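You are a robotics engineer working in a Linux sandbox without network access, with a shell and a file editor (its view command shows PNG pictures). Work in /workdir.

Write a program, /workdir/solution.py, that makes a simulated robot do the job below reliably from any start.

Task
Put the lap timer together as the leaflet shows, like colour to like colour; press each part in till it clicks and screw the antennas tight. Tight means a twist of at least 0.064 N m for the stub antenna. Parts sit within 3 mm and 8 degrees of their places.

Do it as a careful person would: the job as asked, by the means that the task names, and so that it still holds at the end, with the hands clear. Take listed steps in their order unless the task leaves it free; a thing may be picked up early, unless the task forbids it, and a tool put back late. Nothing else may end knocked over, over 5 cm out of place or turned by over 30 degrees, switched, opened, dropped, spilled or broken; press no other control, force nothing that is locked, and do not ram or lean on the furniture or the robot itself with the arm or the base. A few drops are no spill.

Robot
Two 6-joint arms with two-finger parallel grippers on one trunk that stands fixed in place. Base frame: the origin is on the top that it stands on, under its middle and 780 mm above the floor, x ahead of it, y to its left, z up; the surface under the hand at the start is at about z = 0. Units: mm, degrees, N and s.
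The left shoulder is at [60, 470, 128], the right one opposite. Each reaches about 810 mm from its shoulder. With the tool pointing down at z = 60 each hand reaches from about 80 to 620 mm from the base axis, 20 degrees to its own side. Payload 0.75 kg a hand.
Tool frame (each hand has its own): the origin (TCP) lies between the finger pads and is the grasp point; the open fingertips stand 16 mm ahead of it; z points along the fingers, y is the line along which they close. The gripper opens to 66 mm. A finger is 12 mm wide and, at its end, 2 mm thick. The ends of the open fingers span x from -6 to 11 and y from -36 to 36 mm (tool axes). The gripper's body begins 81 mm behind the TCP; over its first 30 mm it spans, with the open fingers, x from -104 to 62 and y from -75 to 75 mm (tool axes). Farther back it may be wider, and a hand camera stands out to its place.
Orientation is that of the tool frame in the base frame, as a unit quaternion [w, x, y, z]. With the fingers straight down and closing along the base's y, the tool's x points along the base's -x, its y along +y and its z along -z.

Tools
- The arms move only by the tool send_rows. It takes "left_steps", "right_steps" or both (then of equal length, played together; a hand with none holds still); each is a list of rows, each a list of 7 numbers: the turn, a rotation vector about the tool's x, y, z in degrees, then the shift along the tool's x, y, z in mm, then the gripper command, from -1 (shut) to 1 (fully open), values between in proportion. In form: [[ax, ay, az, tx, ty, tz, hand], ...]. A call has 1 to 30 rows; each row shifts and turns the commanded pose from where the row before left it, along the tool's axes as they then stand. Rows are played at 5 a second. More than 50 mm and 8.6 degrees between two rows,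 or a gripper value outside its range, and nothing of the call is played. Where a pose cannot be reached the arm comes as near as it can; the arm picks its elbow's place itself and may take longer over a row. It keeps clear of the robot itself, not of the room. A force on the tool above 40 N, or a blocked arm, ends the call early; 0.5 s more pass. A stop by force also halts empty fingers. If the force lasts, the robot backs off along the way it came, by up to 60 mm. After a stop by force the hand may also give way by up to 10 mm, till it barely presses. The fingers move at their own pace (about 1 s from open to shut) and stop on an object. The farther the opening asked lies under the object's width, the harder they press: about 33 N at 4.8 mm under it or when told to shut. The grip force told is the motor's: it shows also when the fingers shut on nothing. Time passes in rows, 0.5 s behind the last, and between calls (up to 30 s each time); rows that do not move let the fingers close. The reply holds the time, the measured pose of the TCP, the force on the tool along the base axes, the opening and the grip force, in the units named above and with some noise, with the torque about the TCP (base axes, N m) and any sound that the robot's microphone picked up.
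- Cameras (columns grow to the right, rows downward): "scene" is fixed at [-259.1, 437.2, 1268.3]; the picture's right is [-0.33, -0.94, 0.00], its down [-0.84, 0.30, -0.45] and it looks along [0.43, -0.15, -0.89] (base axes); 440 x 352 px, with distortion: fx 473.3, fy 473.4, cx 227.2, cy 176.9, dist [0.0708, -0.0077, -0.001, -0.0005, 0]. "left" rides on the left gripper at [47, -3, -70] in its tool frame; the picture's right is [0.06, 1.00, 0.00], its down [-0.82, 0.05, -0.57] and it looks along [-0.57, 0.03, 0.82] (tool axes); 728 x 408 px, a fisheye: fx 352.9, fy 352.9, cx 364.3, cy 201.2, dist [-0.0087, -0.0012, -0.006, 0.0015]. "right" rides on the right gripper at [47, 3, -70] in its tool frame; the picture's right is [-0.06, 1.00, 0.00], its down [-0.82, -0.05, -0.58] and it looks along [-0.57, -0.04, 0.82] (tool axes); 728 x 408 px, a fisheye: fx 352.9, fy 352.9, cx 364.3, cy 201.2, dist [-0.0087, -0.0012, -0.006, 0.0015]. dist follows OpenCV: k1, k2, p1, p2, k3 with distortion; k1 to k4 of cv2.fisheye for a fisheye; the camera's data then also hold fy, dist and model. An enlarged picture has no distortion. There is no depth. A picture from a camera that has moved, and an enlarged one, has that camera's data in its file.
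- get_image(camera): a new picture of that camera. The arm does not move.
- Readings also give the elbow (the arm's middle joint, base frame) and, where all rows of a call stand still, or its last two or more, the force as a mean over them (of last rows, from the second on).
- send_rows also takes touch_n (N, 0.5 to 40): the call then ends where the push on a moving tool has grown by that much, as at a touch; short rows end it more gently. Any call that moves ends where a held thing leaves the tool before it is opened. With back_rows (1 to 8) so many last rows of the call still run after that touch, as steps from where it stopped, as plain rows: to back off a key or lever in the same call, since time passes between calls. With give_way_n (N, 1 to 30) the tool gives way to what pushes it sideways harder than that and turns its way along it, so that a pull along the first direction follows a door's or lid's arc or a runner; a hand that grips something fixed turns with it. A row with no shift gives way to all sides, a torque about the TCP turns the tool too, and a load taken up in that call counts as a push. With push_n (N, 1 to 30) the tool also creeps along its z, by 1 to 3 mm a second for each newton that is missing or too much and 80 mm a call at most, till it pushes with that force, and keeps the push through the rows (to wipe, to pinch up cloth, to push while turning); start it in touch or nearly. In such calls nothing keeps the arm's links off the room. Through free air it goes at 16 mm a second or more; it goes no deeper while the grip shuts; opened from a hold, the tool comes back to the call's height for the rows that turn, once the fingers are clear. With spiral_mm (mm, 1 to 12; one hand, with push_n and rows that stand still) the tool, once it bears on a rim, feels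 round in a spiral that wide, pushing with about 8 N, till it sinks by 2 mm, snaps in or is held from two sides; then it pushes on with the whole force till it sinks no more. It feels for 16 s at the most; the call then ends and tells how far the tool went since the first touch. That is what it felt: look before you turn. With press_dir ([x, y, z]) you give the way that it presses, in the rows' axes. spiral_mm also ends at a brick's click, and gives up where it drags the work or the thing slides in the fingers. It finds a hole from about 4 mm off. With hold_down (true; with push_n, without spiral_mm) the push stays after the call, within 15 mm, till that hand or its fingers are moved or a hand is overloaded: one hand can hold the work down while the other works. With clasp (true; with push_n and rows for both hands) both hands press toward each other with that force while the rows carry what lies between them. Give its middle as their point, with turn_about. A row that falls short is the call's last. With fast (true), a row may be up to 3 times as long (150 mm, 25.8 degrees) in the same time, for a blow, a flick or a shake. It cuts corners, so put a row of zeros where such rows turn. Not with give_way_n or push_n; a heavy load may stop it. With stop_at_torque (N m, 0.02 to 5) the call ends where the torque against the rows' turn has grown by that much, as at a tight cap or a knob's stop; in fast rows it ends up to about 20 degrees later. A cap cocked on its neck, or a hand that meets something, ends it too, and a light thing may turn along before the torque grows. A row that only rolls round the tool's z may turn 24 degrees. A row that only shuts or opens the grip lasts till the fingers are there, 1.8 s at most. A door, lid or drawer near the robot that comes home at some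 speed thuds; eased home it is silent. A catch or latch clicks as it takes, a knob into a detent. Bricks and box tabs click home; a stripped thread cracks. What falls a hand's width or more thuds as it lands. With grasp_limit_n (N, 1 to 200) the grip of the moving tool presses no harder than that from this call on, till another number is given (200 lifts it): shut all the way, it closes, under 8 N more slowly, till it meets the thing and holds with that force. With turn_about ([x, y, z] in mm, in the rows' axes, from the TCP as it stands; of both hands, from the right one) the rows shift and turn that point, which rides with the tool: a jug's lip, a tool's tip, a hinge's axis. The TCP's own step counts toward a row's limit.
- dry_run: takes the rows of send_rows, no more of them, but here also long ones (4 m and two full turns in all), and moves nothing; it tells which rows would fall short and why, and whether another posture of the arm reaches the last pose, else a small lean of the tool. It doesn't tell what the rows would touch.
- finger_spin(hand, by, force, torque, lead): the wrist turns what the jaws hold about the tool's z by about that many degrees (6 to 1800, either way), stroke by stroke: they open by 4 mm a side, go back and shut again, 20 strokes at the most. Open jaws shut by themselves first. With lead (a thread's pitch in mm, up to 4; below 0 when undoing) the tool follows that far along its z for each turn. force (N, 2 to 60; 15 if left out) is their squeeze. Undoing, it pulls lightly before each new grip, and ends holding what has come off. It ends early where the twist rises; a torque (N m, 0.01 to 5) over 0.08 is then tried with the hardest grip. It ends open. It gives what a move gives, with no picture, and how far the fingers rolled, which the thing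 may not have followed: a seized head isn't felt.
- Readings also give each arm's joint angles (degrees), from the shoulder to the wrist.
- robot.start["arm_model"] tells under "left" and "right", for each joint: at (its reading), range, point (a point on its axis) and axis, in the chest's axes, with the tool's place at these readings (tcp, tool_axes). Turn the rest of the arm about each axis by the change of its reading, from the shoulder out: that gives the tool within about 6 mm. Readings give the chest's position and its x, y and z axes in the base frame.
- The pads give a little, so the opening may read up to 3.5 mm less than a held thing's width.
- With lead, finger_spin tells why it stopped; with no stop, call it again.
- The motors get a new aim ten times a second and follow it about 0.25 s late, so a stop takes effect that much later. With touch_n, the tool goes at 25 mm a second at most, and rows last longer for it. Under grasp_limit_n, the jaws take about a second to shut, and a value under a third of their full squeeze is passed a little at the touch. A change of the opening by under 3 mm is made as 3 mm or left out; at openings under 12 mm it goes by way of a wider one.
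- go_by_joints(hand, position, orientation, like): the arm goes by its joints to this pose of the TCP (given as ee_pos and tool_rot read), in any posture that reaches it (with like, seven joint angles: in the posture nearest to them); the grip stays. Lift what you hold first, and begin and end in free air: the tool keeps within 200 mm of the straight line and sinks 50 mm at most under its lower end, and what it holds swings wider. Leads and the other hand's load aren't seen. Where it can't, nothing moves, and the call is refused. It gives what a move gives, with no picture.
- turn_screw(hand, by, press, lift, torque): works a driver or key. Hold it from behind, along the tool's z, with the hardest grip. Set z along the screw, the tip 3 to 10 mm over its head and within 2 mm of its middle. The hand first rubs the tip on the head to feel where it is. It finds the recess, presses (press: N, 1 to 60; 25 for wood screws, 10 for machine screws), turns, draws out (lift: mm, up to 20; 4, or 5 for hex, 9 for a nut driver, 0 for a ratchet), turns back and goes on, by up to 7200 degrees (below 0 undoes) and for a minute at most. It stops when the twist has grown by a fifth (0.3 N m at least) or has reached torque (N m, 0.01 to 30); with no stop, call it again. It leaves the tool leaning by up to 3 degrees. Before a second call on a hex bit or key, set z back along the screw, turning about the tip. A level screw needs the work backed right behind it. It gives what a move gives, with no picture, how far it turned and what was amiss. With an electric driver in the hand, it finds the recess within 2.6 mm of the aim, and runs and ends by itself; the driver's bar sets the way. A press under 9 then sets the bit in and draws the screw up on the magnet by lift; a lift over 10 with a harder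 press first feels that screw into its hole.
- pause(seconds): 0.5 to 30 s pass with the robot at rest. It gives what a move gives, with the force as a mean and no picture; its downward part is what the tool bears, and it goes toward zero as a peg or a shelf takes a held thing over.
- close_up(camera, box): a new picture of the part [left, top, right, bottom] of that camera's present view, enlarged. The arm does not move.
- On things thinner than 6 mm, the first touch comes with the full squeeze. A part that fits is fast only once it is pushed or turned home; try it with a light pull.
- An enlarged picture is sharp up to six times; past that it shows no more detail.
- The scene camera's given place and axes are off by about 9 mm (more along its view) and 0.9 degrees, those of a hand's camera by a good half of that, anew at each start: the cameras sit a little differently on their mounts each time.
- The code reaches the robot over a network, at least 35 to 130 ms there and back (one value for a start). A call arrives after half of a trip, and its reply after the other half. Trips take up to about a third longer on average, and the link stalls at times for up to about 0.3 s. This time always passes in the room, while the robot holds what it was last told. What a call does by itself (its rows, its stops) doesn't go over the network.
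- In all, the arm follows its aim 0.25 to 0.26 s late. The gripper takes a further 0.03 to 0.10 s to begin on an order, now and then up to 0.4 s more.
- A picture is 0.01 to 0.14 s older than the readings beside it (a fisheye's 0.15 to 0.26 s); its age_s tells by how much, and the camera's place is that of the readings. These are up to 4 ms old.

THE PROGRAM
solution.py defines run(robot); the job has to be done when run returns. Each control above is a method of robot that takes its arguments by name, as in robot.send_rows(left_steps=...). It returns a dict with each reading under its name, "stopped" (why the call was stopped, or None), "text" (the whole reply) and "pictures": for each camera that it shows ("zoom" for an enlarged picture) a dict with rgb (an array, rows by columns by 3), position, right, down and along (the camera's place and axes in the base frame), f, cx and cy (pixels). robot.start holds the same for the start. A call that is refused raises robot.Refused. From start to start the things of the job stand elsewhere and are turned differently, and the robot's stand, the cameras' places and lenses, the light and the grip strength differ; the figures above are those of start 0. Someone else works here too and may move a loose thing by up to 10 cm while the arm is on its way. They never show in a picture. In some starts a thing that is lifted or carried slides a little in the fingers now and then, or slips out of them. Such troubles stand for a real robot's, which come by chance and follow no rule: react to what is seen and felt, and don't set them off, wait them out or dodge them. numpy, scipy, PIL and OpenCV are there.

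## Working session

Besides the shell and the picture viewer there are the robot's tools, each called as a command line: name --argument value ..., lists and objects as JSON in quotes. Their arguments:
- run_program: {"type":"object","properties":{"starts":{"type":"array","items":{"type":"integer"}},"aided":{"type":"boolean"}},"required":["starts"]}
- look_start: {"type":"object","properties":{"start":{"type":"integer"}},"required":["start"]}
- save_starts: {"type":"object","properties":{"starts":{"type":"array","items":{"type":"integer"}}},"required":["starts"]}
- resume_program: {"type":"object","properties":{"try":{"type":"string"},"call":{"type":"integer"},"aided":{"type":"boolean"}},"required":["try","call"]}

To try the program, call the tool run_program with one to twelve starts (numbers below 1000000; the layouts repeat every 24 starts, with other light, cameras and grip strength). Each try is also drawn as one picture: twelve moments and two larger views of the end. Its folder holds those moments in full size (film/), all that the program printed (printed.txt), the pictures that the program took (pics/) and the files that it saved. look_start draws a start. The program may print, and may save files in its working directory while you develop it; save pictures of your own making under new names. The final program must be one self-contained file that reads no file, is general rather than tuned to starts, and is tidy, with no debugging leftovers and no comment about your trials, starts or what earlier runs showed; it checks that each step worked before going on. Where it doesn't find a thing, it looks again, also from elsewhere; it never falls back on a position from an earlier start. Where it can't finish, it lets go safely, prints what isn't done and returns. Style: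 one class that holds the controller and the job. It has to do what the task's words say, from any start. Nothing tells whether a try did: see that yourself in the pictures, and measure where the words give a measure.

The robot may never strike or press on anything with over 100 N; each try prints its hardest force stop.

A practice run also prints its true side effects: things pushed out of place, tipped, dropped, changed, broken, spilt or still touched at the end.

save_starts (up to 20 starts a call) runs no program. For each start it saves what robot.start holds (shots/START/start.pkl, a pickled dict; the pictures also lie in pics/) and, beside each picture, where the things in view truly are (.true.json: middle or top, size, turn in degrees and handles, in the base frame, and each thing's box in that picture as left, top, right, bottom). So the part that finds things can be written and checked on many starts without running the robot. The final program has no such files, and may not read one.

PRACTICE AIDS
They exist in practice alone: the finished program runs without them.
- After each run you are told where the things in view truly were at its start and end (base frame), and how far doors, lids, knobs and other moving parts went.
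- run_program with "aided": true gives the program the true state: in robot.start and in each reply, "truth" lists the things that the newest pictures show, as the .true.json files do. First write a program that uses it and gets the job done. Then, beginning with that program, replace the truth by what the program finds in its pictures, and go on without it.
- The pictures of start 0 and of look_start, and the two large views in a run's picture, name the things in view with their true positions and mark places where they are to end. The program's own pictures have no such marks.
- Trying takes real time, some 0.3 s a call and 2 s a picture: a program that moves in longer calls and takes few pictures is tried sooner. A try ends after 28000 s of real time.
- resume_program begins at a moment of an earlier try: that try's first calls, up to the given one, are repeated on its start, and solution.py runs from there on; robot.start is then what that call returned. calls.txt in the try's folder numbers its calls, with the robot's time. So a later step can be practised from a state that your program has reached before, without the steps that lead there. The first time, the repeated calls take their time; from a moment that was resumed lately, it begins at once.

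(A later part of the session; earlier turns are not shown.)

```bash
cd /workdir/dev; sed -n 700,990p p3_job.py; cat dbg.py x2.py
```

```text
    def approach(self, part):
        """Bring the open hand over a part and choose the grip; a loose part is looked for anew from there."""
        def hover():
            grip = self.choose_grip(part)
            self.grip = grip.opening / 33 - 1
            self.travel(backed(self.pose_of(part) @ grip.open, 55 if part.on else 85))
            return grip

        if part.on:
            part.on.pose = part.on.seen_close
        grip = hover()
        for _ in range(0 if part.on else 3):
            self.lose(part)
            views = self.overview(), self.look()
            if not any(self.spot(view, part) for view in views[::-1]):
                raise RuntimeError(f"the {part.name} is not where it was")
            grip = hover()
            if norm(gap(part.pose, part.last_seen)[:3]) < 30:
                break
        return grip

    def pick(self, part):
        grip = self.approach(part)
        if part.on is None:
            self.move(backed(part.pose @ grip.open, 55), 12)
        self.sight(part, 70)
        self.reach_round(part, grip.open)
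        if not grip.opening:
            for pose in self.line(self.pose_of(part) @ grip.open, grip.shove @ self.pose_of(part) @ grip.open, 5)[1:]:
                self.move(pose)
            self.put(part, grip.shove @ self.pose_of(part))
            self.move(backed(self.tool, 50))
            return
        self.set_grip(0)
        if abs(self.width + 1.3 - part.size) > 3:
            self.set_grip(grip.opening)
            raise RuntimeError(f"the fingers missed the {part.name}")
        miss = twist(inv(self.tool) @ self.pose_of(part) @ grip.open)
        self.hold = frame((miss[0], 0, miss[2]), (0, miss[4], 0)) @ inv(grip.shut)
        self.put(part, self.tool @ self.hold, self.hand)
        self.move(lifted(self.tool, 25), 8, 0)
        if grip.detour:
            self.set_down()

    def check_hold(self, view):
        """Measure how the part sits in the fingers. A slide is believed where it fits the picture clearly better."""
        def refit(deviations, drop=0, swing=0, search=0):
            hold = frame(drop * self.tool[2, :3] * (-1, 0, -1)) @ PINCH @ frame(turn=(0, swing, 0)) @ inv(PINCH) @ self.hold
            return self.refit(view, part, self.tool @ hold, leeway(hold, PINCH, deviations), search)

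        part = self.held
        found = refit(SNUG)
        if found.count < 40:
            part.pose = self.hold
            return True
        for enough, margin, deviations, *starts in SLIDES:
            if found.score < enough:
                best = max((refit(deviations, *start) for start in product(*starts)), key=merit)
                if best.score > 0.5 and merit(best) > margin * merit(found):
                    found, self.hold = best, inv(self.tool) @ best.pose
        if found.score > 0.35:
            self.put(part, found.pose, self.hand)
        return found.score > 0.35

    def let_go(self, part):
        self.set_grip(part.size + 6)
        self.move(backed(self.tool, 20), 8, 0)
        self.move(backed(self.tool, 30))

    def set_down(self):
        """Lay the held part aside."""
        part = self.held
        tool = self.laying(part, inv(part.pose), part.size + 6, self.places(part))[1]
        if tool is None:
            tool = lifted(self.free_spots(part)[0], self.burden()[:, 2].max()) @ DOWN
        self.travel(lifted(tool, 50))
        self.overview()
        self.settle(lifted(tool, 15), 2)
        self.send(self.rows(self.line(self.read, lifted(self.read, -26), 2)), touch_n=5)
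        self.put(part, self.pose_of(part))
        part.laid += 1
        self.let_go(part)

    # Fitting parts

    def mouth(self):
        return self.base.pose @ lifted(self.held.seat, self.held.entry)

    def over(self, turn, step):
        """The tool's pose that holds the part, turned as it will sit, a step away from the mouth of its seat."""
        return self.mouth() @ step @ turn @ inv(self.held.pose)

    def gauge(self, search):
        """Look at the held part and the base together; gives how far the part is off the way into its seat, and its height."""
        part = self.held
        view = self.look(part.box)
        if not self.confirm(view, self.base, search):
            self.lose(self.base)
            raise RuntimeError("the base is not where it was")
        if not self.check_hold(view):
            self.set_down()
            raise RuntimeError(f"the {part.name} has shifted in the fingers")
        offset = inv(self.mouth()) @ self.pose_of(part)
        return norm(offset[:2, 3] - np.clip(offset[:2, 3], 0, part.path[-1][:2, 3])), apply(offset, part.feet)[:, 2].max()

    def line_up(self, part):
        """Bring the held part close over its seat; gives the turn in which it will sit."""
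        self.base.pose = self.base.seen_close
        cost, index = self.easiest(part, [self.over(turn, frame((0, 0, -part.entry))) for turn in part.turns], part.size + 5)
        if cost > CRAMPED:
            self.set_down()
            raise RuntimeError(f"the {part.name} cannot be fitted as it is held")
        turn = part.turns[index]
        self.travel(self.over(turn, frame(part.stations[0])))
        self.gauge(80)
        self.hold, self.clicked = part.pose, False
        for station in part.stations[1:]:
            self.settle(self.over(turn, frame(station)), 2)
            self.gauge(0)
        return turn

    def enter(self, part, turn):
        """Lower the held part lightly into the mouth of its seat; where it lands on the rim, lift it and aim anew.

        A level stretch of its path is run at the height that it got down to, so that it does not drag.
        """
        for x, y in part.aims:
            path = [frame(0.4 * self.inward()) @ self.over(turn, frame((x, y, 0)) @ step) for step in part.path]
            self.settle(path[0], 0.45)
            for before, pose in zip(path, path[1:]):
                if abs(pose[2, 3] - before[2, 3]) < 0.1:
                    pose = lifted(pose, max(0.0, self.tool[2, 3] - pose[2, 3] - 0.5))
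                self.move(pose, 1.5, touching=True)
            miss, height = self.gauge(0)
            if -2 < height < -0.4 and miss < part.slop / 2:
                self.move(lifted(self.tool, -3), 1.5, touching=True)
                miss, height = self.gauge(0)
            elif height < -2 and miss > 0.8 * part.slop:
                self.move(self.over(turn, part.path[-1]), 1.5, touching=True)
                miss, height = self.gauge(0)
            if self.clicked or height < -2 and miss < part.slop:
                return
        self.move(lifted(self.tool, 15), 5)
        raise RuntimeError(f"the {part.name} did not go into its place")

    def push(self, force):
        way = 0.3 * self.inward() - UP
        self.send([[0.0, 0.0, 0.0, *(1.2 * way @ self.tool[:3, :3]).tolist(), self.grip]] * 30, touch_n=force)
        self.check_grip()

    def check_seat(self, part):
        """Look at a part that the hand has left on the base; gives how far it is from its seat."""
        view = self.look(part.box)
        self.locate(view, self.base, 20)
        pose = self.pose_of(part)
        found = self.refit(view, part, pose, leeway(pose, pose, (0.4, 0.4, 1, 2, 2, 2)), 12)
        if found.score > 0.5:
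            self.put(part, found.pose, self.base)
        return norm(part.pose[:3, 3] - part.seat[:3, 3])

    def press_home(self, part):
        """Press with the shut fingertips on a part that stands in the mouth of its seat."""
        top = self.pose_of(part)[:3, 3] + part.model.points[:, 2].max() * UP
        tool = frame(top, (0, 0, heading(self.tool @ DOWN))) @ DOWN @ TIPS
        self.grip = -1.0
        self.settle(lifted(tool, 20), 2)
        self.check_seat(part)
        tool[:2, 3] += self.pose_of(part)[:2, 3] - top[:2]
        self.settle(lifted(tool, 3), 0.7)
        self.push(32)
        self.move(lifted(self.tool, 40), 12)

    def insert(self, part):
        """Put the held part into its seat, deep enough to let it go; gives the turn in which it sits."""
        turn = self.line_up(part)
        self.enter(part, turn)
        if not self.clicked:
            self.push(part.push)
        if not self.clicked and self.gauge(0)[1] > -3.3:
            self.move(lifted(self.tool, part.entry + 10), 5)
            raise RuntimeError(f"the {part.name} sticks in the mouth of its seat")
        return turn

    def press_in(self, part):
        turn = self.insert(part)
        self.put(part, self.base.pose @ part.seat @ turn if self.clicked else self.pose_of(part), self.base)
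        part.done = self.clicked
        self.let_go(part)
        if not self.clicked:
            self.press_home(part)
            if not self.clicked:
                raise RuntimeError(f"the {part.name} did not click")
            part.pose, part.done = part.seat @ turn, True
        self.check_seat(part)

    def set_on_post(self, part):
        """Set an antenna on its post and start it on the thread."""
        turn = self.insert(part)
        row = [*(-8 * part.pose[:3, 2]).tolist(), 0.0, 0.0, 0.0, self.grip]
        self.send([row] * 6, turn_about=part.pose[:3, 3].tolist(), stop_at_torque=0.06)
        self.put(part, lifted(self.base.pose @ part.seat @ turn, 2.5), self.base)
        self.let_go(part)

    def roll(self, degrees, step, **options):
        """Turn the hand about its own axis; gives how far it turned."""
        count, before = int(abs(degrees) / step) + 1, self.reply["left_joint angles"][6]
        self.send([[0.0, 0.0, degrees / count, 0.0, 0.0, 0.0, self.grip]] * count, **options)
        return before - self.reply["left_joint angles"][6]

    def stroke(self, part, span, step, force, torque):
        """Take a new grip on an antenna and turn it; gives how far, and whether the twist rose to the torque."""
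        self.roll(self.reply["left_joint angles"][6] - span / 2, 23)
        self.set_grip(0, force)
        if abs(self.width + 1 - part.size) > 4:
            self.set_grip(part.size + 18)
            self.lose(part)
            raise RuntimeError("the antenna left its post")
        turned = self.roll(span, step, stop_at_torque=torque)
        stiff = "torque" in (self.reply["stopped"] or "")
        self.set_grip(part.size + 9)
        return turned, stiff

    def screw_tight(self, part):
        grip = inv(part.pose) @ frame(part.pose[:3, 3], (0, 0, self.bearing(self.pose_of(part)))) @ part.grips[0].shut
        self.grip = (part.size + 9) / 33 - 1
        self.travel(backed(self.pose_of(part) @ grip, 40))
        self.sight(part, 30)
        self.reach_round(part, grip)
        total, tight = 0, False
        while not tight and total < 2000:
            turned, stiff = self.stroke(part, 220, 12, 18, 0.05)
            total += turned
            tight = stiff and self.stroke(part, 40, 2, 28, 0.09)[1]
        self.put(part, self.base.pose @ part.seat, self.base)
        self.let_go(part)
        if not tight or self.check_seat(part) > 2.5:
            raise RuntimeError("the antenna did not come tight")
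        part.done = True

    # The whole job

    def install(self, part):
        if self.base.missing:
            if self.held is self.hood:
                self.set_down()
            self.find(self.base)
        if self.pose_of(part) is None:
            self.find(self.rack if part.on is self.rack else part)
        if part is not self.held and not (part.threaded and part.on is self.base):
            self.pick(part)
        if part is self.held:
            self.set_on_post(part) if part.threaded else self.press_in(part)
        if part.threaded and part.on is self.base:
            self.screw_tight(part)

    def withdraw(self):
        if self.held:
            self.set_down()
        self.travel(SURVEY[0])

    def attempt(self, step, *arguments):
        """Try a step; where it goes wrong, say so and take the empty hand out of the way."""
        try:
            step(*arguments)
            return True
        except (RuntimeError, self.robot.Refused) as trouble:
            print(f"Trouble: {trouble}.")
            if not self.held and self.tool[2, 3] < 150:
                self.send(self.rows(self.line(self.read, backed(self.read, 45), 12)))
            return False

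    def run(self):
        self.park_right_arm()
        if any(self.attempt(self.survey) for _ in range(2)):
            for part in self.parts:
                for _ in range(8):
                    if not part.done:
                        self.attempt(self.install, part)
                if not part.done:
                    break
        any(self.attempt(self.withdraw) for _ in range(2))
        left = [part.name for part in self.parts if not part.done]
        print("Not fitted: " + ", ".join(left) + "." if left else "The lap timer is put together.")


import pickle,time as _time,traceback
np.set_printoptions(precision=1,suppress=True,linewidth=200)
_KNOWN=('time','left_mean','hardest','stops so','left_ee','left_tool','left_force','left_torque','left_width','left_grip','left_joint ','left_elbow','right','chest','left joints allow')
_out=open('dbg.txt','w',buffering=1)
def say(*a): print(*a,file=_out)
_wall={}; _t0=_time.time(); _fit=fit; _last=[None]; _all=[]
def fit(*a,**k):
    _last[0]=_fit(*a,**k); _all.append(_last[0]); return _last[0]
class Spy:
    def __init__(s,r): s.r=r; s.start=r.start; s.Refused=r.Refused; s.n=0; s.pic=None
    def __getattr__(s,k):
        def f(**kw):
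            s.n+=1; t=_time.time(); o=getattr(s.r,k)(**kw); _wall[k]=_wall.get(k,0)+_time.time()-t
            if k=='close_up': s.pic=o['pictures']['zoom']
            elif k not in('dry_run','get_image'):
                e=[l for l in o['text'].split('\n') if not l.startswith(_KNOWN)]
                if e: say('   ! call',s.n,str(e).replace('; the commanded pose is now the measured one','').replace('the left tool went since the first touch','went').replace(' (left hand)','').replace("the force on the tool changed by as much as was asked; the commanded pose now lies on the row's line, as far along as the tool got",'touch').replace('it sank and bears again, or is held from two sides','sank'))
            return o
        return f
class D(LapTimerJob):
    def __init__(s,robot,run=None,call=0):
        import os
        s.log=[]; s.touch=False; spy=Spy(robot)
        if run:
            p='/workdir/runs/'+run+'/start.pkl'
            spy.start=pickle.load(open(p if os.path.exists(p) else '/workdir/shots/%s/start.pkl'%run.split('start')[1],'rb'))
        pickle.dump(dict(spy.start),open('start.pkl','wb'))
        super().__init__(spy)
        if run: s.take_readings(robot.start); s.resume(run,call)
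    def state(s,t=''):
        r=s.reply; say('  ',t,'#%d'%s.robot.n,'t',r['time'],'tool',twist(s.tool@DOWN),'F',r.get('left_mean force',r['left_force']),'T',r['left_torque'],'w',r['left_width'],'elb',r['left_elbow'][1])
    def look(s,box=NEAR):
        v=super().look(box); p=dict(s.robot.pic); p['rgb']=cv2.imencode('.jpg',p['rgb'][...,::-1],[1,97])[1]
        s.log.append(dict(pic=p,hold=s.hold,call=s.robot.n,read=s.read,lean=s.lean,rise=s.rise,mount=s.mount,gain=s.gain,width=s.width,q=s.reply['left_joint angles'],
            things=[(t.name,s.pose_of(t),'hand' if t.on is s.hand else t.on and t.on.name) for t in [s.base,s.rack,*s.parts,*s.room]]))
        return v
    def calibrate_mount(s):
        m=s.mount; o=super().calibrate_mount(); say('mount %.2f'%_last[0].score,twist(s.mount@inv(m))); return o
    def locate(s,v,h,*a,**k):
        del _all[:]; o=super().locate(v,h,*a,**k); say('    p%d'%(len(s.log)-1),h.name,'%.2f %d'%(o,_last[0].count),twist(h.pose)[[0,1,5]],'lean',s.lean[:2],'rise %.1f'%s.rise,'' if len(_all)==1 else 'multi %.2f'%_all[0].score,'' if o>0.4 else 'FAILED'); return o
    def seek(s,v,i):
        t=_time.time(); o=super().seek(v,i); say('    p%d seek'%(len(s.log)-1),i.name,'%.2f'%o[0],None if o[1] is None else twist(o[1]),'%.0fs'%(_time.time()-t)); return o
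    def sight(s,p,*a):
        s.rf=[]
        try: super().sight(p,*a)
        finally: say('    p%d sight'%(len(s.log)-1),' '.join('%.2f/%d'%(f.score,f.count) for f in s.rf[:1]+sorted(s.rf[1:],key=lambda f:-f.score)[:1]),None if p.pose is None else twist(p.pose))
    rf=[]
    def refit(s,*a):
        f=super().refit(*a); s.rf.append(f); return f
    def check_hold(s,v):
        h=s.hold; del _all[:]; o=super().check_hold(v); s.hs='%.2f %.2f/%d'%(_all[0].score,max(f.score for f in _all),len(_all))+(' SLID'+str(twist(inv(PINCH)@s.hold@inv(h)@PINCH)) if s.hold is not h else '')
        if not o: say('       held',s.hs,'FAILED')
        return o
    def check_seat(s,p):
        o=super().check_seat(p); say('    seat %.2f %d'%(_last[0].score,_last[0].count),twist(p.pose),'off %.1f'%o); return o
    def stroke(s,*a):
        o=super().stroke(*a); say('    stroke',a[1:],'%.0f'%o[0],o[1],'w',s.sw,'T',s.st,twist(s.tool@DOWN)[:5]); return o
    def roll(s,*a,**k):
        o=super().roll(*a,**k); s.st=s.reply['left_torque']; s.sw=s.width; return o
    def move(s,g,*a,**k):
        if k.get('touching') and not s.touch: say('      peck from',(inv(s.mouth())@s.pose_of(s.held))[:3,3],'#%d'%s.robot.n)
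        s.touch=k.get('touching')
        r0,q0,sl,J=s.read,s.reply['left_joint angles'],s.slack.copy(),s.jacobian(); s.sent=[]
        super().move(g,*a,**k); s.moves.append(dict(call=s.robot.n,r0=r0,r1=s.read,q0=q0,q1=s.reply['left_joint angles'],slack=sl,J=J,goal=s.within_reach(s.levelled(g,-1)),touch=bool(s.touch),F=s.reply['left_force'],held=s.held and s.held.name)); s.forces.append((s.reply['left_force'][2],bool(s.touch),s.robot.n))
        if s.bears() and not s.touch: say('      BEARS',s.reply['left_force'],'#%d'%s.robot.n)
    forces=[]; moves=[]
    def reach_round(s,p,g):
        try: super().reach_round(p,g)
        finally:
            if p.pose is not None: say('    reached',twist(inv(s.tool)@s.pose_of(p)@g)[:3])
    def press_home(s,p):
        say('PRESS HOME'); super().press_home(p)
    def set_down(s):
        say('SET DOWN'); super().set_down()
    def gauge(s,*a,**k):
        o=super().gauge(*a,**k); h=s.held; say('       held',s.hs,twist(DOWN@h.pose),'miss',(inv(s.mouth())@s.pose_of(h))[:3,3],'h %.1f'%o[1]); return o
    def choose_grip(s,p,*a,**k):
        t=_time.time(); g=super().choose_grip(p,*a,**k); say('   grip cost %.0f'%g.cost,'SHOVE %d'%g.shove[1,3] if not g.opening else 'DETOUR' if g.detour else '','tool',twist(s.pose_of(p)@g.open@DOWN),'open',g.opening,'%.1fs'%(_time.time()-t)); return g
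    def travel(s,g,*a,**k):
        t=_time.time(); o=super().travel(g,*a,**k); s.state('travelled %.0fs'%(_time.time()-t)); return o
    def set_grip(s,w,force=200):
        super().set_grip(w,force)
        if w==0 and force==200: s.state('grip'); 
    def push(s,*a,**k):
        s.state('before'); o=super().push(*a,**k); s.state('pushed'); return o
    def install(s,p):
        say('=====',p.name,'#%d'%s.robot.n,'p%d'%len(s.log))
        try: return super().install(p)
        except RuntimeError as e: say('TROUBLE',e); raise
    def survey(s):
        super().survey(); say('room',[twist(t.pose)[[0,1,5]] for t in s.room[1:]])
    def truth(s,name):
        return [(t['centre'],t['yaw'],t['tilt'],t['foot_top_z']) for t in s.robot.get_image(camera='left').get('truth',[]) if name in t['name']]
    def go(s,f):
        try: f()
        except Exception: say(traceback.format_exc()); print(traceback.format_exc()[-150:])
        finally: pickle.dump(s.log,open('log.pkl','wb')); pickle.dump(s.moves,open('moves.pkl','wb')); say('FZ',np.percentile([f[0] for f in s.forces if not f[1]] or [0],(0,1,50,95,99,100))); say('WALL %.0f'%(_time.time()-_t0),{k:round(v) for k,v in _wall.items()},'cpu %.0f'%_time.process_time(),'calls',s.robot.n,'pics',len(s.log),'t',s.reply['time'])
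    def resume(s,run,call):
        log=pickle.load(open('/workdir/runs/'+run+'/log.pkl','rb')); k=max(i for i,l in enumerate(log) if l['call']<=call); l=log[k]; n=log[min(k+1,len(log)-1)]
        s.robot.n=call; s.lean,s.rise,s.mount,s.gain,s.hold=n['lean'],n['rise'],l['mount'],l['gain'],n['hold']; s.levels=[(s.read,s.lean,s.rise)]
        now=s.read; s.read=n['read']
        for it,(name,p,on) in zip([s.base,s.rack,*s.parts,*s.room],n['things']):
            s.put(it,p,dict(hand=s.hand,base=s.base,rack=s.rack).get(on) if p is not None else None); it.done=on=='base' and not it.threaded; it.seen_close=p
        s.read=now; s.grip=-1.0 if s.held else s.width/33-1
def run(robot):
    j=D(robot); j.go(j.run)
```

```bash
cd /workdir/dev; cat p1_vision.py
```

```text
"""Puts the lap timer together with the left arm, guided by its hand camera.

Every thing is described by a few convex solids. Their outlines are fitted to the edges in the hand camera's
pictures, which gives the fingers, the part and its place in one and the same picture, whatever the arm's own errors.
"""
from functools import lru_cache, reduce
from itertools import product
from types import SimpleNamespace

import cv2
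import numpy as np
from numpy.linalg import inv, norm
from scipy.spatial import ConvexHull
from scipy.spatial.transform import Rotation

COLOURS = dict(red=(165, 40, 38), yellow=(195, 155, 35), green=(50, 130, 60), blue=(42, 72, 150),
               white=(190, 185, 180), grey=(105, 105, 106), board=(36, 48, 38), black=(30, 28, 27),
               hole=(22, 20, 18), gold=(165, 125, 50), wood=(140, 116, 88), rack=(122, 94, 58),
               silver=(165, 152, 138), pcb=(36, 92, 54), purple=(112, 55, 150), orange=(175, 72, 28),
               cream=(160, 152, 142), brass=(85, 62, 25), vent=(8, 8, 8))
OPPONENT = np.array([[0.35, 0.35, 0.35], [0.71, -0.71, 0.0], [0.41, 0.41, -0.82]], np.float32)
NEAR, WIDE = [174, 0, 554, 380], [64, 0, 664, 408]
DOWN = np.diag([-1.0, 1.0, -1.0, 1.0])
UP = np.array([0.0, 0.0, 1.0])


# Geometry

def frame(position=(0, 0, 0), turn=(0, 0, 0)):
    """A 4 x 4 pose from a position and a rotation vector in degrees or a rotation matrix."""
    pose = np.eye(4)
    turn = np.asarray(turn, float)
    pose[:3, :3] = turn if turn.ndim == 2 else Rotation.from_rotvec(turn, degrees=True).as_matrix()
    pose[:3, 3] = position
    return pose


def twist(pose):
    """Position and rotation vector (degrees) of a pose, as six numbers."""
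    return np.r_[pose[:3, 3], Rotation.from_matrix(pose[:3, :3]).as_rotvec(degrees=True)]


def apply(pose, points):
    return np.asarray(points, float) @ pose[:3, :3].T + pose[:3, 3]


def unit(vectors):
    return vectors / (norm(vectors, axis=-1, keepdims=True) + 1e-12)


def angle(first, second):
    return np.degrees(np.arccos(np.clip((unit(first) * unit(second)).sum(-1), -1, 1)))


def wrap(degrees):
    return (degrees + 180) % 360 - 180


def spin(degrees):
    return frame(turn=(0, 0, degrees))


def lifted(pose, height):
    return frame((0, 0, height)) @ pose


def backed(pose, distance):
    return pose @ frame((0, 0, -distance))


def gap(goal, pose):
    """The shift and the turn, in base axes, from one pose to another."""
    return np.r_[goal[:3, 3] - pose[:3, 3], twist(goal @ inv(pose))[3:]]


def shifted(pose, change):
    """A pose after a shift and a turn about its own origin, both in base axes."""
    return frame(pose[:3, 3] + change[:3], (frame(turn=change[3:]) @ pose)[:3, :3])


def leaning(pose):
    """A pose, and the same leant to each side, as a part leans in a loose hole."""
    sides = [apply(spin(yaw), (1, 0, 0)) for yaw in range(0, 360, 30)]
    return [pose] + [shifted(pose, np.r_[0, 0, 0, lean * side]) for lean, pitch in ((11, 2), (22, 1)) for side in sides[::pitch]]


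def plumb(axis):
    """The shortest turn, as a rotation vector in degrees, from straight up to an axis."""
    return unit(np.cross(UP, axis)) * angle(UP, axis)


def heading(pose):
    """The turn about the vertical that is left when a pose's z is set upright."""
    return twist(frame(turn=-plumb(pose[:3, 2])) @ pose)[5]


def on_desk(pose):
    return frame((*pose[:2, 3], 0), (0, 0, heading(pose)))


def leeway(pose, pivot, deviations):
    """Covariance, in a pose's own axes, of shifts along and turns about the axes of a pivot pose."""
    pivot = inv(pose) @ pivot
    axes = pivot[:3, :3]
    lever = np.block([[axes, np.radians(np.cross(pivot[:3, 3], axes.T)).T], [np.zeros((3, 3)), axes]]) * deviations
    return lever @ lever.T


def block(x, y, size_x, size_y, bottom, top, corner=0.0, bevel=0.0):
    """Corner points of an upright box with rounded corners and a bevelled top."""
    angles = np.radians([0, 30, 60, 90] if corner > 2 else [0, 90] if corner else [45])
    levels = [(bottom, 0), (top - bevel, 0), (top, bevel)] if bevel else [(bottom, 0), (top, 0)]
    return np.array([(x + i * (size_x / 2 - corner - inset + corner * np.cos(a)),
                      y + j * (size_y / 2 - corner - inset + corner * np.sin(a)), z)
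                     for z, inset in levels for i in (-1, 1) for j in (-1, 1) for a in angles])


def lathe(x, y, profile, sides=24):
    """Points of an upright round body, from (radius, height) pairs."""
    angles = np.arange(sides) * 2 * np.pi / sides
    return np.array([(x + r * np.cos(a), y + r * np.sin(a), z) for r, z in profile for a in angles])


def moved(solids, pose):
    return [(apply(pose, points), colour, weight) for points, colour, weight in solids]


def shape(solids):
    """Edges and planes of convex solids, each given as (points, colour, weight of its outline in a fit)."""
    ends, normals, owner, planes, first, count = [], [], [], [], [], 0
    for index, (points, _, _) in enumerate(solids):
        hull = ConvexHull(points)
        faces = hull.equations
        for face, (corners, neighbours) in enumerate(zip(hull.simplices, hull.neighbors)):
            for k, other in enumerate(neighbours):
                if other > face and faces[face, :3] @ faces[other, :3] < 0.9999:
                    ends.append((count + corners[k - 1], count + corners[k - 2]))
                    normals.append((faces[face, :3], faces[other, :3]))
                    owner.append(index)
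        first.append(len(planes))
        planes.extend(np.unique(faces.round(5), axis=0))
        count += len(points)
    return SimpleNamespace(solids=solids, points=np.vstack([s[0] for s in solids]), ends=np.array(ends),
                           normals=np.array(normals), owner=np.array(owner), planes=np.array(planes, np.float32),
                           first=np.array(first), colours=np.array([COLOURS[s[1]] for s in solids], float),
                           weights=np.array([s[2] for s in solids], float))


def skin(model):
    """Points along a model's edges and, wider apart, on its faces."""
    def thinned(points, pitch):
        return points[np.unique((points / pitch).round(), axis=0, return_index=True)[1]]

    edges = [np.linspace(a, b, 2 + int(norm(b - a) / 9)) for a, b in model.points[model.ends]]
    faces = [np.linspace(np.linspace(a, b, 14), np.linspace(a, c, 14), 14).reshape(-1, 3)
             for points, _, _ in model.solids for a, b, c in points[ConvexHull(points).simplices]]
    return np.vstack([thinned(np.vstack(edges), 2), thinned(np.vstack(faces), 14)])


def clearance(model, points):
    """How far points in a model's frame lie outside its solids; below zero inside."""
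    return np.maximum.reduceat(points @ model.planes[:, :3].T + model.planes[:, 3], model.first, axis=1).min(1)


def cast(model, pose, rays):
    """Distance to the first solid along each camera ray, and which solid that is."""
    back = inv(pose)
    slope = (rays @ back[:3, :3].T).astype(np.float32) @ model.planes[:, :3].T
    slope[np.abs(slope) < 1e-9] = 1e-9
    depth = -(model.planes[:, :3] @ back[:3, 3] + model.planes[:, 3]).astype(np.float32) / slope
    enter = np.maximum.reduceat(np.where(slope < 0, depth, -1e9), model.first, axis=1)
    leave = np.minimum.reduceat(np.where(slope > 0, depth, 1e9), model.first, axis=1)
    enter = np.where((enter < leave) & (enter > 0), enter, np.inf)
    return enter.min(1), enter.argmin(1)


# Pictures

def camera_pose(picture):
    axes = Rotation.from_matrix(np.array([picture[k] for k in ("right", "down", "along")]).T).as_matrix()
    return frame(picture["position"], axes)


def white_balance(rgb):
    """The gain for each colour channel that gives the desk, the warmer of the bright areas, its usual colour."""
    pixels = rgb.reshape(-1, 3).astype(float)
    pixels = pixels[pixels.sum(1) > 0.7 * np.percentile(pixels.sum(1), 70)]
    warmth = np.clip((pixels[:, 0] - pixels[:, 2]) / pixels.sum(1) * 700 + 50, 0, 255).astype(np.uint8)
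    return COLOURS["wood"] / np.median(pixels[warmth > cv2.threshold(warmth, 0, 1, cv2.THRESH_OTSU)[0]], axis=0)


def make_view(picture, gain):
    """An undistorted picture, ready for fitting."""
    rgb = cv2.GaussianBlur((picture["rgb"] * gain).astype(np.float32), (0, 0), 0.8)
    return SimpleNamespace(tones=rgb @ OPPONENT.T, hsv=cv2.cvtColor(rgb, cv2.COLOR_RGB2HSV), f=picture["f"],
                           centre=np.array([picture["cx"], picture["cy"]]), size=np.array(rgb.shape[1::-1]))


def project(view, points):
    return points[..., :2] / np.maximum(points[..., 2:], 1.0) * view.f + view.centre


def rays_of(view, pixels):
    flat = (np.asarray(pixels, float) - view.centre) / view.f
    return unit(np.concatenate([flat, np.ones_like(flat[..., :1])], -1))


def sample(image, pixels, border=cv2.BORDER_REPLICATE):
    pixels = pixels.astype(np.float32)
    return cv2.remap(image, pixels[..., 0], pixels[..., 1], cv2.INTER_LINEAR, borderMode=border)


def blobs(view, colour):
    """Middles and areas, in pixels, of the patches of a colour. Black is taken with and without its grey sheen."""
    hue, saturation, value = cv2.split(view.hsv)
    if colour == "black":
        masks, way = [value < 52, (value < 52) | (value < 85) & (saturation < 0.27)], cv2.MORPH_OPEN
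    else:
        wanted = cv2.cvtColor(np.float32([[COLOURS[colour]]]), cv2.COLOR_RGB2HSV)[0, 0, 0]
        width, least = (11, 0.58) if wanted < 70 else (26, 0.3)
        masks, way = [(np.abs(wrap(hue - wanted)) < width) & (saturation > least) & (value > 55)], cv2.MORPH_CLOSE
    patches = []
    for mask in masks:
        _, _, stats, middles = cv2.connectedComponentsWithStats(cv2.morphologyEx(mask.astype(np.uint8), way, np.ones((5, 5))))
        patches += [(middle, area) for middle, area in zip(middles[1:], stats[1:, cv2.CC_STAT_AREA])
                    if all(norm(middle - other) > 3 for other, _ in patches)]
    return patches


def paleness(view):
    """A picture that is 1 on paper and paint, -1 on wood and 0 on anything dark."""
    _, saturation, value = cv2.split(view.hsv)
    return np.clip((0.27 - saturation) * 15, -1, 1) * (value > 60)


def outline(view, model, pose, others, count=500):
    """Visible points of a model's outlines, with their direction and the change of colour across them."""
    eye = inv(pose)[:3, 3]
    a, b = model.points[model.ends[:, 0]], model.points[model.ends[:, 1]]
    facing = np.einsum("eki,ei->ek", model.normals, eye - a) > 0
    pa, pb = apply(pose, a), apply(pose, b)
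    ua, ub = project(view, pa), project(view, pb)
    keep = (facing[:, 0] != facing[:, 1]) & (model.weights[model.owner] > 0) & (pa[:, 2] > 15) & (pb[:, 2] > 15)
    keep &= (np.maximum(ua, ub) > 0).all(1) & (np.minimum(ua, ub) < view.size).all(1)
    length = np.where(keep, np.minimum(norm(ub - ua, axis=1), 800), 0)
    total = np.cumsum(length)
    marks = np.arange(1.0, total[-1], max(2.0, total[-1] / (2 * count)))
    edge = np.searchsorted(total, marks)
    part = ((total[edge] - marks) / length[edge])[:, None]
    points = a[edge] * (1 - part) + b[edge] * part
    pixels = project(view, apply(pose, points))
    out = unit(ub - ua)[edge] @ np.array([[0, 1], [-1, 0]])
    towards = project(view, apply(pose, points + 0.1 * model.normals[edge].sum(1))) - pixels
    out *= np.sign((out * towards).sum(1))[:, None]
    inside = ((pixels > 3) & (pixels < view.size - 4)).all(1)
    edge, points, pixels, out = (v[inside] for v in (edge, points, pixels, out))
    rays = rays_of(view, np.vstack([pixels - 1.2 * out, pixels + 2.0 * out]))
    depth, solid = cast(model, pose, rays)
    colour = np.where(np.isfinite(depth)[:, None], model.colours[solid], COLOURS["wood"])
    own = np.where(np.isfinite(depth), solid, -1)
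    for other, other_pose in others:
        other_depth, other_solid = cast(other, other_pose, rays)
        nearer = other_depth < depth
        depth[nearer], colour[nearer], own[nearer] = other_depth[nearer], other.colours[other_solid[nearer]], -1
    n, solid = len(edge), model.owner[edge]
    step = (colour[n:] - colour[:n]) @ OPPONENT.T
    seen = (own[:n] == solid) & (norm(step, axis=1) > 18) & (depth[n:] > norm(points - eye, axis=1) - 2.5)
    return SimpleNamespace(points=points[seen], out=out[seen], step=step[seen], solid=solid[seen], edge=edge[seen],
                           weight=model.weights[solid[seen]], light=(colour[n:] + colour[:n])[seen] @ OPPONENT[0] / 2)


def response(change, step):
    """How well changes of colour agree with the expected steps: about 1 for a full match."""
    size = norm(step, axis=1)[:, None]
    along = np.einsum("nki,ni->nk", change, step) / size
    aside = np.sqrt(np.maximum((change ** 2).sum(2) - along ** 2, 0))
    return (along - 0.5 * aside) / (0.45 * size)


def match(view, marks, pixels, span):
    """For each outline point, the offset to the best edge within span pixels, and its strength."""
    offsets = np.arange(-span - 3, span + 4)
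    profile = sample(view.tones, pixels[:, None] + offsets[:, None] * marks.out[:, None])
    shade = np.clip(marks.light / (profile[..., 0].mean(1) + 1), 1, 2)
    strength = shade[:, None] * response(profile[:, 4:] - profile[:, :-4], marks.step)
    left, mid, right = strength[:, :-2], strength[:, 1:-1], strength[:, 2:]
    peaks = np.where((mid >= left) & (mid > right), np.clip(mid, 0, 1.5), 0)
    best = (np.sqrt(peaks) * np.exp(-0.5 * (offsets[3:-3] / span) ** 2)).argmax(1)
    rows = np.arange(len(best))
    left, mid, right, peak = (v[rows, best] for v in (left, mid, right, peaks))
    fine = np.clip(0.5 * (left - right) / np.minimum(left - 2 * mid + right, -1e-6), -0.5, 0.5)
    return offsets[3:-3][best] + fine, np.clip((peak - 0.15) / 0.35, 0, 1)


def best_shift(view, marks, pixels, span):
    """The shift in the picture that lays an outline best on the picture's edges."""
    stride = max(1, len(pixels) // 200)
    pixels, out, step = pixels[::stride], marks.out[::stride], marks.step[::stride]
    pitch = max(2.0, span / 20)
    line = np.arange(-span, span + 1, pitch)
    shifts = np.stack(np.meshgrid(line, line), -1).reshape(-1, 2)
    soft = cv2.GaussianBlur(view.tones, (0, 0), 0.5 * pitch)
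    spots = pixels[:, None] + shifts
    change = sample(soft, spots + pitch * out[:, None]) - sample(soft, spots - pitch * out[:, None])
    score = marks.weight[::stride] @ np.clip(response(change, step), 0, 1)
    return shifts[(score * (1 - 0.1 * (shifts ** 2).sum(1) / span ** 2)).argmax()]


def slopes(view, pose, points):
    """Pixel motion of model points for a shift (mm) and a turn (degrees) in the model's own axes."""
    seen = apply(pose, points)
    lens = np.zeros((len(points), 2, 3))
    lens[:, 0, 0] = lens[:, 1, 1] = view.f / seen[:, 2]
    lens[:, :, 2] = -view.f * seen[:, :2] / seen[:, 2:] ** 2
    lens = lens @ pose[:3, :3]
    return np.concatenate([lens, np.radians(np.cross(points[:, None], lens))], 2)


def fit(view, model, guess, spread, others=(), search=0, spans=(12, 8, 5, 3, 3, 3)):
    """Fit a model's pose in the camera to the picture's edges.

    spread is the covariance of the guess in the model's own axes, others are (model, pose) pairs that hide it or
    lie behind it, and search is how many pixels the guess may be off. The score is the matched share of the outline.
    """
    prior, pose = inv(spread), guess
    for turn, span in enumerate(((search,) if search else ()) + tuple(spans)):
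        if turn < 3 or turn == len(spans) - 2:
            marks = outline(view, model, pose, others)
        if len(marks.points) < 15:
            return SimpleNamespace(pose=guess, score=0.0, count=0)
        pixels = project(view, apply(pose, marks.points))
        if search and turn == 0:
            offset = marks.out @ best_shift(view, marks, pixels, span)
            strength, span = np.ones(len(offset)), 1e3
        else:
            offset, strength = match(view, marks, pixels, span)
        goal = (pixels * marks.out).sum(1) + offset
        for _ in range(3):
            miss = goal - (project(view, apply(pose, marks.points)) * marks.out).sum(1)
            rows = np.einsum("ni,nij->nj", marks.out, slopes(view, pose, marks.points))
            noise = 1.5 + 0.5 * min(span, 12)
            weight = marks.weight * strength / (1 + (miss / (0.3 * span)) ** 2) / noise ** 2
            change = np.linalg.solve(rows.T @ (rows * weight[:, None]) + prior,
                                     rows.T @ (weight * miss) - prior @ twist(inv(guess) @ pose))
            pose = pose @ frame(change[:3], change[3:])
    close = np.abs(miss) < 1 + 0.2 * view.f / apply(pose, marks.points)[:, 2]
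    score = np.average(strength * close, weights=marks.weight)
    return SimpleNamespace(pose=pose, score=score, count=len(miss))


def merit(found):
    """Ranks fits of one thing: a good match counts, and so does a long visible outline."""
    return found.score * found.count ** 0.5
```

```bash
cd /workdir/dev; cat p2_models.py; cat ed.py brief.sh l.sh
```

```text
# The hand and the things of the job

SLOTS = dict(red=57, yellow=19, green=-19, blue=-57)
RACK_SLOTS = dict(yellow=69, blue=23, red=-23, green=-69)
POSTS = ((66, 69), (22, 23), (-22, -23), (-66, -69))
HOLDERS = (39, -39)
AIMS = ((0, 0), (0, 0), (-0.7, 0), (0.7, 0), (0, 0.7), (0, -0.7), (1, 1), (-1, -1), (1, -1), (-1, 1))
PITCHES = (0, 12, -12, 24, -24, 35, -35, 45, -45)


def finger_solids(width):
    """The two fingers, in the tool's frame; only their ends count in a fit."""
    tip = [(x, y, 16) for x in (8.9, -1.1) for y in (-0.1, 1.6)]
    middle = [(x, y, -20) for x in (16, -14.1) for y in (3.5, 17.8)]
    root = [(x, y, z) for x in (24, -26) for y in (7, 29) for z in (-52, -73)]
    return [(np.array([(x, side * (width / 2 + y), z) for x, y, z in points]), "black", weight)
            for side in (-1, 1) for points, weight in ((tip + middle, 1), (middle + root, 0))]


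@lru_cache
def hand_points(width):
    """Points on the whole hand, in the tool's frame."""
    body = (block(-2, 0, 66, 152, -110, -73), block(51, 0, 22, 44, -92, -70), block(-75, 0, 80, 44, -143, -97))
    return skin(shape(finger_solids(width) + [(points, "black", 0) for points in body]))


def thing(name, solids, keys=(), rests=(((0, 0, 0), 360),), **details):
    """A thing with its pose on what carries it (on; None is the desk).

    keys are the colour, middle and area of patches to spot it by. rests are the turns in which it can lie, each with
    the span of headings that look different; it may rock by some degrees from them. A round thing has an axis.
    berth is the extra room that the hand leaves to a thing whose place is only roughly known.
    A part is looked at from its stations and then goes in along its path, shifted by one of its aims; these count
    from the mouth of its seat, which lies by entry above the seat.
    """
    def resting(turn):
        points = apply(frame(turn=turn), model.points)
        return frame(-points.min(0) - np.ptp(points, axis=0) * (0.5, 0.5, 0), turn)

    model = shape(solids)
    rests = [(resting(turn), span) for turn, span in rests]
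    usual = dict(name=name, model=model, keys=list(keys), rests=rests, rock=4, axis=None, berth=0, cradle=None,
                 pose=None, on=None, missing=True, last_seen=None, seen_close=None, tried=[], laid=0, done=False,
                 box=NEAR, stations=((0, 0, 30), (0, 0, 14), (0, 0, 7)), path=(frame((0, 0, 1.5)), frame((0, 0, -3.5))),
                 aims=AIMS, slop=2.5, feet=[(0, 0, 0)], threaded=False)
    return SimpleNamespace(**{**usual, **details}, size=details["grips"][0].size if "grips" in details else 0)


def rested(part, pose):
    """The pose of a part; where it cannot rock, a tilt near that of one of its rests is taken to be just that."""
    tilt = angle(pose[:3, 2], UP)
    change = min((angle(rest[:3, 2], UP) - tilt for rest, _ in part.rests), key=abs)
    if part.rock > 1 or abs(change) > 8:
        return pose
    middle = apply(pose, part.keys[0][1])
    return frame(middle, change * unit(np.cross(UP, pose[:3, 2]))) @ frame(-middle) @ pose


def fallen(part, pose):
    """Whether a part that stands in the rack at first has fallen over."""
    return part.cradle is not None and angle(pose[:3, 2], UP) > 35


def grips(pinch, size, depth, opening, yaw=0, pitches=PITCHES, shifts=(0,), rolls=(0,), along=1.0, cost=0.0):
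    """Ways to pinch a part where it has a size: the tool's pose in the part's frame before and after the fingers shut."""
    def tool(flip, pitch, shift, roll):
        offset = (-along, shift, -depth - 0.02 * abs(shift * roll))
        return frame(pinch, (0, 0, yaw + flip)) @ DOWN @ frame(turn=(roll, pitch, 0)) @ frame(offset)
    return [SimpleNamespace(open=tool(flip, pitch, shift, roll), shut=tool(flip, pitch, 0, 0),
                            size=size, opening=min(66, opening + 2 * abs(shift)),
                            cost=cost + 0.05 * pitch ** 2 + 0.05 * shift ** 2 + 0.3 * roll ** 2)
            for flip, pitch, shift, roll in product((0, 180), pitches, shifts, rolls)]


def lying_grips(height, size, depth, opening, yaw=0):
    """Grips with the very fingertips, for an upright part that has fallen over."""
    pitches = [side * pitch for pitch in (38, 45, 52, 75, 90, 105) for side in (-1, 1)]
    return grips((0, 0, height), size, depth, opening, yaw, pitches, along=3.9, cost=-60)


def timer_base():
    """The base has its origin on the desk under its middle, and x towards the antenna posts."""
    solids = [(block(0.5, 0, 148.6, 172, 3, 10, 5, 0.85), "grey", 0.3),
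              (block(59.4, 0, 30.8, 172, 10, 26.8, 5, 0.85), "grey", 0.5),
              (block(-17.3, 0, 104, 163, 10, 12.9), "board", 0),
              (block(-14.6, 27, 10.1, 58.6, 12.9, 20.35, 0.4, 0.4), "white", 1),
              (block(-14.6, 19, 3.45, 36.5, 20.33, 20.37), "hole", 1),
              (block(-14.6, 47, 3.45, 12.5, 20.33, 20.37), "hole", 1),
              (lathe(-13.6, -51, [(10, 12.9), (10, 19.25)]), "white", 1),
              (lathe(-13.6, -51, [(4.35, 19.23), (4.35, 19.27)]), "hole", 1)]
    solids += [(block(x, 0, 3, 166, 10, 16.5), "grey", 0) for x in (-69.8, 35.2)]
    solids += [(block(-17.3, y, 108, 3, 10, 16.5), "grey", 0) for y in (-81.5, 81.5)]
    for colour, y in SLOTS.items():
        solids += [(block(18.4, y, 10.1, 24.5, 12.9, 20.35, 0.4, 0.4), colour, 1),
                   (block(18.4, y, 3.48, 18.5, 20.33, 20.37), "hole", 1)]
    for y, _ in POSTS:
        solids += [(lathe(62.45, y, [(4.7, 26.8), (4.7, 28.45)], 12), "gold", 0.5),
                   (lathe(62.45, y, [(3, 28.45), (3, 35), (2, 36)], 12), "gold", 1)]
    for y in HOLDERS:
        solids += [(block(-51.5, y, 24.8, 71.8, 12.9, 14.55), "black", 0),
                   (block(-51.5, y - 34.5, 24.8, 2.8, 14.55, 28.65, 0.4, 0.4), "red", 1),
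                   (block(-51.5, y + 34.5, 24.8, 2.8, 14.55, 28.65), "black", 0)]
        solids += [(block(-51.5, y + at, a, b, 14.55, 14.6), "white", 1)
                   for at, a, b in ((-13.85, 1.8, 8.5), (-13.85, 8.5, 1.8), (14.05, 1.8, 10))]
    base = thing("base", solids, [("blue", (18.4, SLOTS["blue"], 19), 300)])
    base.rests = [(frame(), 360)]
    return base


def parts_rack():
    holes = [lathe(79.5, y, [(6.9, 13.98), (6.9, 14.02)]) for _, y in POSTS] + [block(-32, 42, 4, 54, 13.98, 14.02)]
    holes += [block(-79, y, 4, 19.3, 13.98, 14.02) for y in RACK_SLOTS.values()]
    return thing("rack", [(block(0, 0, 199.7, 189.8, 0, 14, 6, 0.8), "rack", 0.2)] + [(hole, "hole", 0.6) for hole in holes])


def leaflet():
    """The standing leaflet has its origin under the middle of its front foot."""
    wedge = np.array([(x, y, z) for x, z in ((0, 0), (134, 265), (193, 0)) for y in (-210, 210)])
    return thing("leaflet", [(wedge, "white", 0)], berth=12)


def wall():
    return thing("wall", [(block(100, 0, 200, 2400, 0, 900), "white", 0)], berth=7)


def robot_body(x, y):
    """The trunk, and the plate and the column under the shoulder at x, y."""
    plate = apply(frame((x, y, 0), (0, 0, 22.5)), lathe(0, 0, [(111, 0), (111, 10)], 8))
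    solids = plate, lathe(x, y, [(70, 0), (70, 160)], 8), lathe(0, 0, [(70, 0), (70, 600)], 8)
    return thing("robot", [(points, "black", 0) for points in solids], pose=frame())


def keep_out(x, y):
    """The space round the shoulder at x, y that the arm refuses to enter."""
    return thing("keep-out", [(lathe(x, y, [(117, 0), (117, 83)], 20), "black", 0)], pose=frame())


def card(colour):
    """A receiver card; like the other upright parts, it has its origin at the end that goes in."""
    solids = [(np.vstack([block(0, 0, 8.7, 25.8, 31, 39, 1, 1), block(0, 0, 6.7, 23.8, 30, 31)]), colour, 0.35),
              (block(0, 0, 2.8, 25.7, 9, 30), colour, 1), (block(0, 0, 9, 19.6, 12.2, 29.4, 0.3, 0.3), "silver", 1),
              (block(0, 0, 2.8, 18, 0, 9), colour, 0.5)]
    ways = grips((0, 0, 35), 26, 8, 42) + lying_grips(34, 26, 15, 36) + lying_grips(31, 9, 15, 20, 90)
    return thing(f"{colour} card", solids, [(colour, (0, 0, 35), 400)], [((0, 90, 0), 360), ((90, 0, 0), 360)],
                 rock=10, turns=[spin(0), spin(180)], grips=ways,
                 seat=frame((18.4, SLOTS[colour], 11.35)), entry=9, push=18, cradle=frame((-79, RACK_SLOTS[colour], 5)))


def processor():
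    solids = [(block(0, 0, 2.8, 57.7, 9, 37.7), "pcb", 1), (block(-2.9, 11, 5.75, 25.9, 12, 34.5), "black", 0.25),
              (block(-2, -16.1, 4, 15.5, 22, 34), "silver", 0.5),
              (block(0, -8, 2.8, 36, 0, 9), "gold", 0), (block(0, 20, 2.8, 12, 0, 9), "gold", 0)]
    ways = grips((0, 0, 32), 58, 9, 66) + lying_grips(30, 58, 18, 66) + lying_grips(30, 58, 15, 66)
    return thing("processor", solids, [("pcb", (0, 0, 24), 1000)], [((0, 90, 0), 360), ((127.3, 0, 127.3), 360)],
                 rock=10, turns=[spin(0)], grips=ways,
                 seat=frame((-14.6, 27, 11.35)), entry=9, push=20, cradle=frame((-32, 42, 5)))


def beeper():
    """The beeper may stand on either end, lean or lie. It hardly shows against the board, so it is first held beside it."""
    solids = [(lathe(0, 0, [(11, 9), (11, 21), (10.2, 22)]), "black", 1),
              (lathe(0, 0, [(3.2, 0), (4, 1), (4, 9)]), "black", 0.6), (lathe(0, 0, [(1.4, 21.98), (1.4, 22.02)], 12), "vent", 2.5)]
    ways = grips((0, 0, 16), 22, 10, 42, pitches=range(-108, 109, 12))
    ways += grips((0, 0, 16), 22, 12, 31, pitches=range(-108, 109, 12), cost=10)
    ways += grips((0, 0, 14), 22, 14, 36, pitches=(134, -134, 141, -141), along=3.9)
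    rests = [((0, 0, 0), 1), ((0, 51, 0), 360), ((0, 90, 0), 360), ((0, 180, 0), 1)]
    return thing("beeper", solids, [("black", (0, 0, 15), 520)], rests,
                 axis=2, rock=1, stations=((0, -80, 40), (0, 0, 30), (0, 0, 14), (0, 0, 7)),
                 turns=[spin(a) for a in range(0, 360, 15)], grips=ways,
                 seat=frame((-13.6, -51, 10.25)), entry=9, push=20)


def cell(y):
    """A cell has its origin in its middle, and its red end towards -y. It is slid in aslant, against the black plate.

    Where it lies close beside something, one finger grazes it on the way down.
    """
    solids = moved([(lathe(0, 0, [(9, -22.3), (9, 31.8), (8.3, 32.5)]), "purple", 1),
                    (lathe(0, 0, [(8.2, -32.5), (9.1, -31.6), (9.1, -22.3)]), "red", 1)], frame(turn=(-90, 0, 0)))
    path = [frame((0, along, height), (tilt, 0, 0)) for along, height, tilt in ((-2, 5, -8), (-2, -0.5, -8), (4, -0.5, -8), (4, -6, 0))]
    kinds = (11, 40, (0,), 0), (13, 27, (0,), 4), (13, 20, (4, -4), 14)
    ways = [way for at in (0, 13, -13, 25, -25) for depth, opening, shifts, cost in kinds
            for way in grips((0, at, 0), 18, depth, opening, 90, shifts=shifts, cost=cost + 100 * abs(at))]
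    return thing("cell", solids, [("purple", (0, 4.5, 0), 1000)], axis=1, path=path, feet=[(0, -32, 0), (0, 32, 0)],
                 turns=[frame(turn=(0, a, 0)) for a in range(-40, 41, 8)], grips=ways,
                 seat=frame((-51.5, y, 23.55)), entry=14, push=26)


def hood():
    """The hood hides the base from the camera, so it is first held to one side. It goes on corner first."""
    solids = [(block(0, 0, 114, 172, 0, 46.5, 4.2, 1.8), "cream", 1), (block(0, 0, 15, 63.4, 46.5, 64, 2.8, 1.8), "orange", 1)]
    solids += [(block(0, side * y, 58.5, 1.9, 46.48, 46.52), "hole", 1) for side in (-1, 1) for y in range(48, 73, 6)]
    ways = grips((0, 0, 57), 16, 9, 40, 90, (0, 10, -10), (0, 10, -10, 19, -19), (0, 7, -7))
    path = [frame(spot, (2, -3, 0)) for spot in ((-6, -4.5, 8), (-6, -4.5, 0.7), (4, 6, 0.7))] + [frame((3, 4.5, -4.5))]
    return thing("hood", solids, [("orange", (0, 0, 60), 1300)], [((0, 0, 0), 180)], box=WIDE,
                 stations=((-85, -30, 56), (-5, 0, 52), (-5, 0, 8), (-8, 0, 8)), path=path, aims=((0, 0), (0, 2.5), (0, -2.5)), slop=7,
                 turns=[spin(0), spin(180)], grips=ways, seat=frame((-17.3, 0, 10.5)), entry=6, push=28)


def antenna(y, rack_y):
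    solids = [(lathe(0, 0, [(4.95, 34), (8.05, 38.5), (8.05, 65.8), (6.07, 70)]), "black", 1),
              (lathe(0, 0, [(5.25, 11.3), (4.95, 34)]), "black", 1), (lathe(0, 0, [(6.4, 0), (6.4, 10.8)]), "brass", 1),
              (lathe(0, 0, [(6.4, 10.8), (6.1, 11.3)]), "gold", 0.5)]
    keys = [("black", (0, 0, 46), 700), ("gold", (0, 0, 5.5), 110)]
    ways = grips((0, 0, 60), 16, 8, 34, along=0) + lying_grips(54, 16, 12, 30)
    return thing("antenna", solids, keys, [((0, 88, 0), 360), ((0, 0, 0), 1)], axis=2,
                 turns=[spin(a) for a in range(0, 360, 15)], grips=ways,
                 seat=frame((62.45, y, 28.2)), entry=7.8, push=4, threaded=True, cradle=frame((79.5, rack_y, 4.5)))
def sub(f,a,b):
    s=open(f).read(); assert s.count(a)==1,(a,s.count(a)); open(f,'w').write(s.replace(a,b))
def method(name,text,f='p3_job.py'):
    """replace a whole method (or function when text is not indented)"""
    import re
    s=open(f).read(); ind='    ' if text.startswith('    ') or not text else ''
    m=re.search(r'^'+ind+r'def '+name+r'\(.*?(?=\n\n+'+ind+r'[^ \n]|\n\n\n|\Z)',s,re.S|re.M); assert m,name
    open(f,'w').write(s[:m.start()]+text.rstrip('\n')+s[m.end():] if text else s[:m.start()]+s[m.end()+2:])
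#!/bin/bash
# brief.sh DIR: one line per part
awk '/^=====/{printf "\n%s %s %s %s:",$2,$3,$4,$5} /peck from/{gsub(/.*from/,""); gsub(/#.*/,""); gsub(/ +/," "); printf " P%s",$0; pk=1; next} pk&&/held/{h=$2; gsub(/.*miss/,""); gsub(/ +/," "); printf "->%s(%s)",$0,h; pk=0} /SLID/{printf " SLID"} /snap/{printf " snap"} /FAILED/{printf " F"} /    seat/{gsub(/ +/," "); printf "%s",$0} /TROUBLE/{printf " %s",$0} /stroke/{n=$0; sub(/.*\) /,"",n); sub(/ w .*/,"",n); sub(/ False/,"",n); sub(/ True/,"T",n); printf " %s",n} /SET DOWN/{printf " SETDOWN"} /Traceback/{printf " CRASH"} /limit|blocked|leant|left the tool|slip|thud|crack/{printf " [%s]",substr($0,4,90)}' $1/dbg.txt; echo
#!/bin/bash
grep -v '^  File\|^ *[a-z~]*\^\|~~\|^Traceback\|^    \(try\|return\|self\|raise\|if \|o=\|t=\|say\|turn\)' /workdir/runs/$1*/dbg.txt | tr -s ' ' | sed 's/\[ /[/g; s/ \]/]/g' | cut -c1-${2:-170}
```

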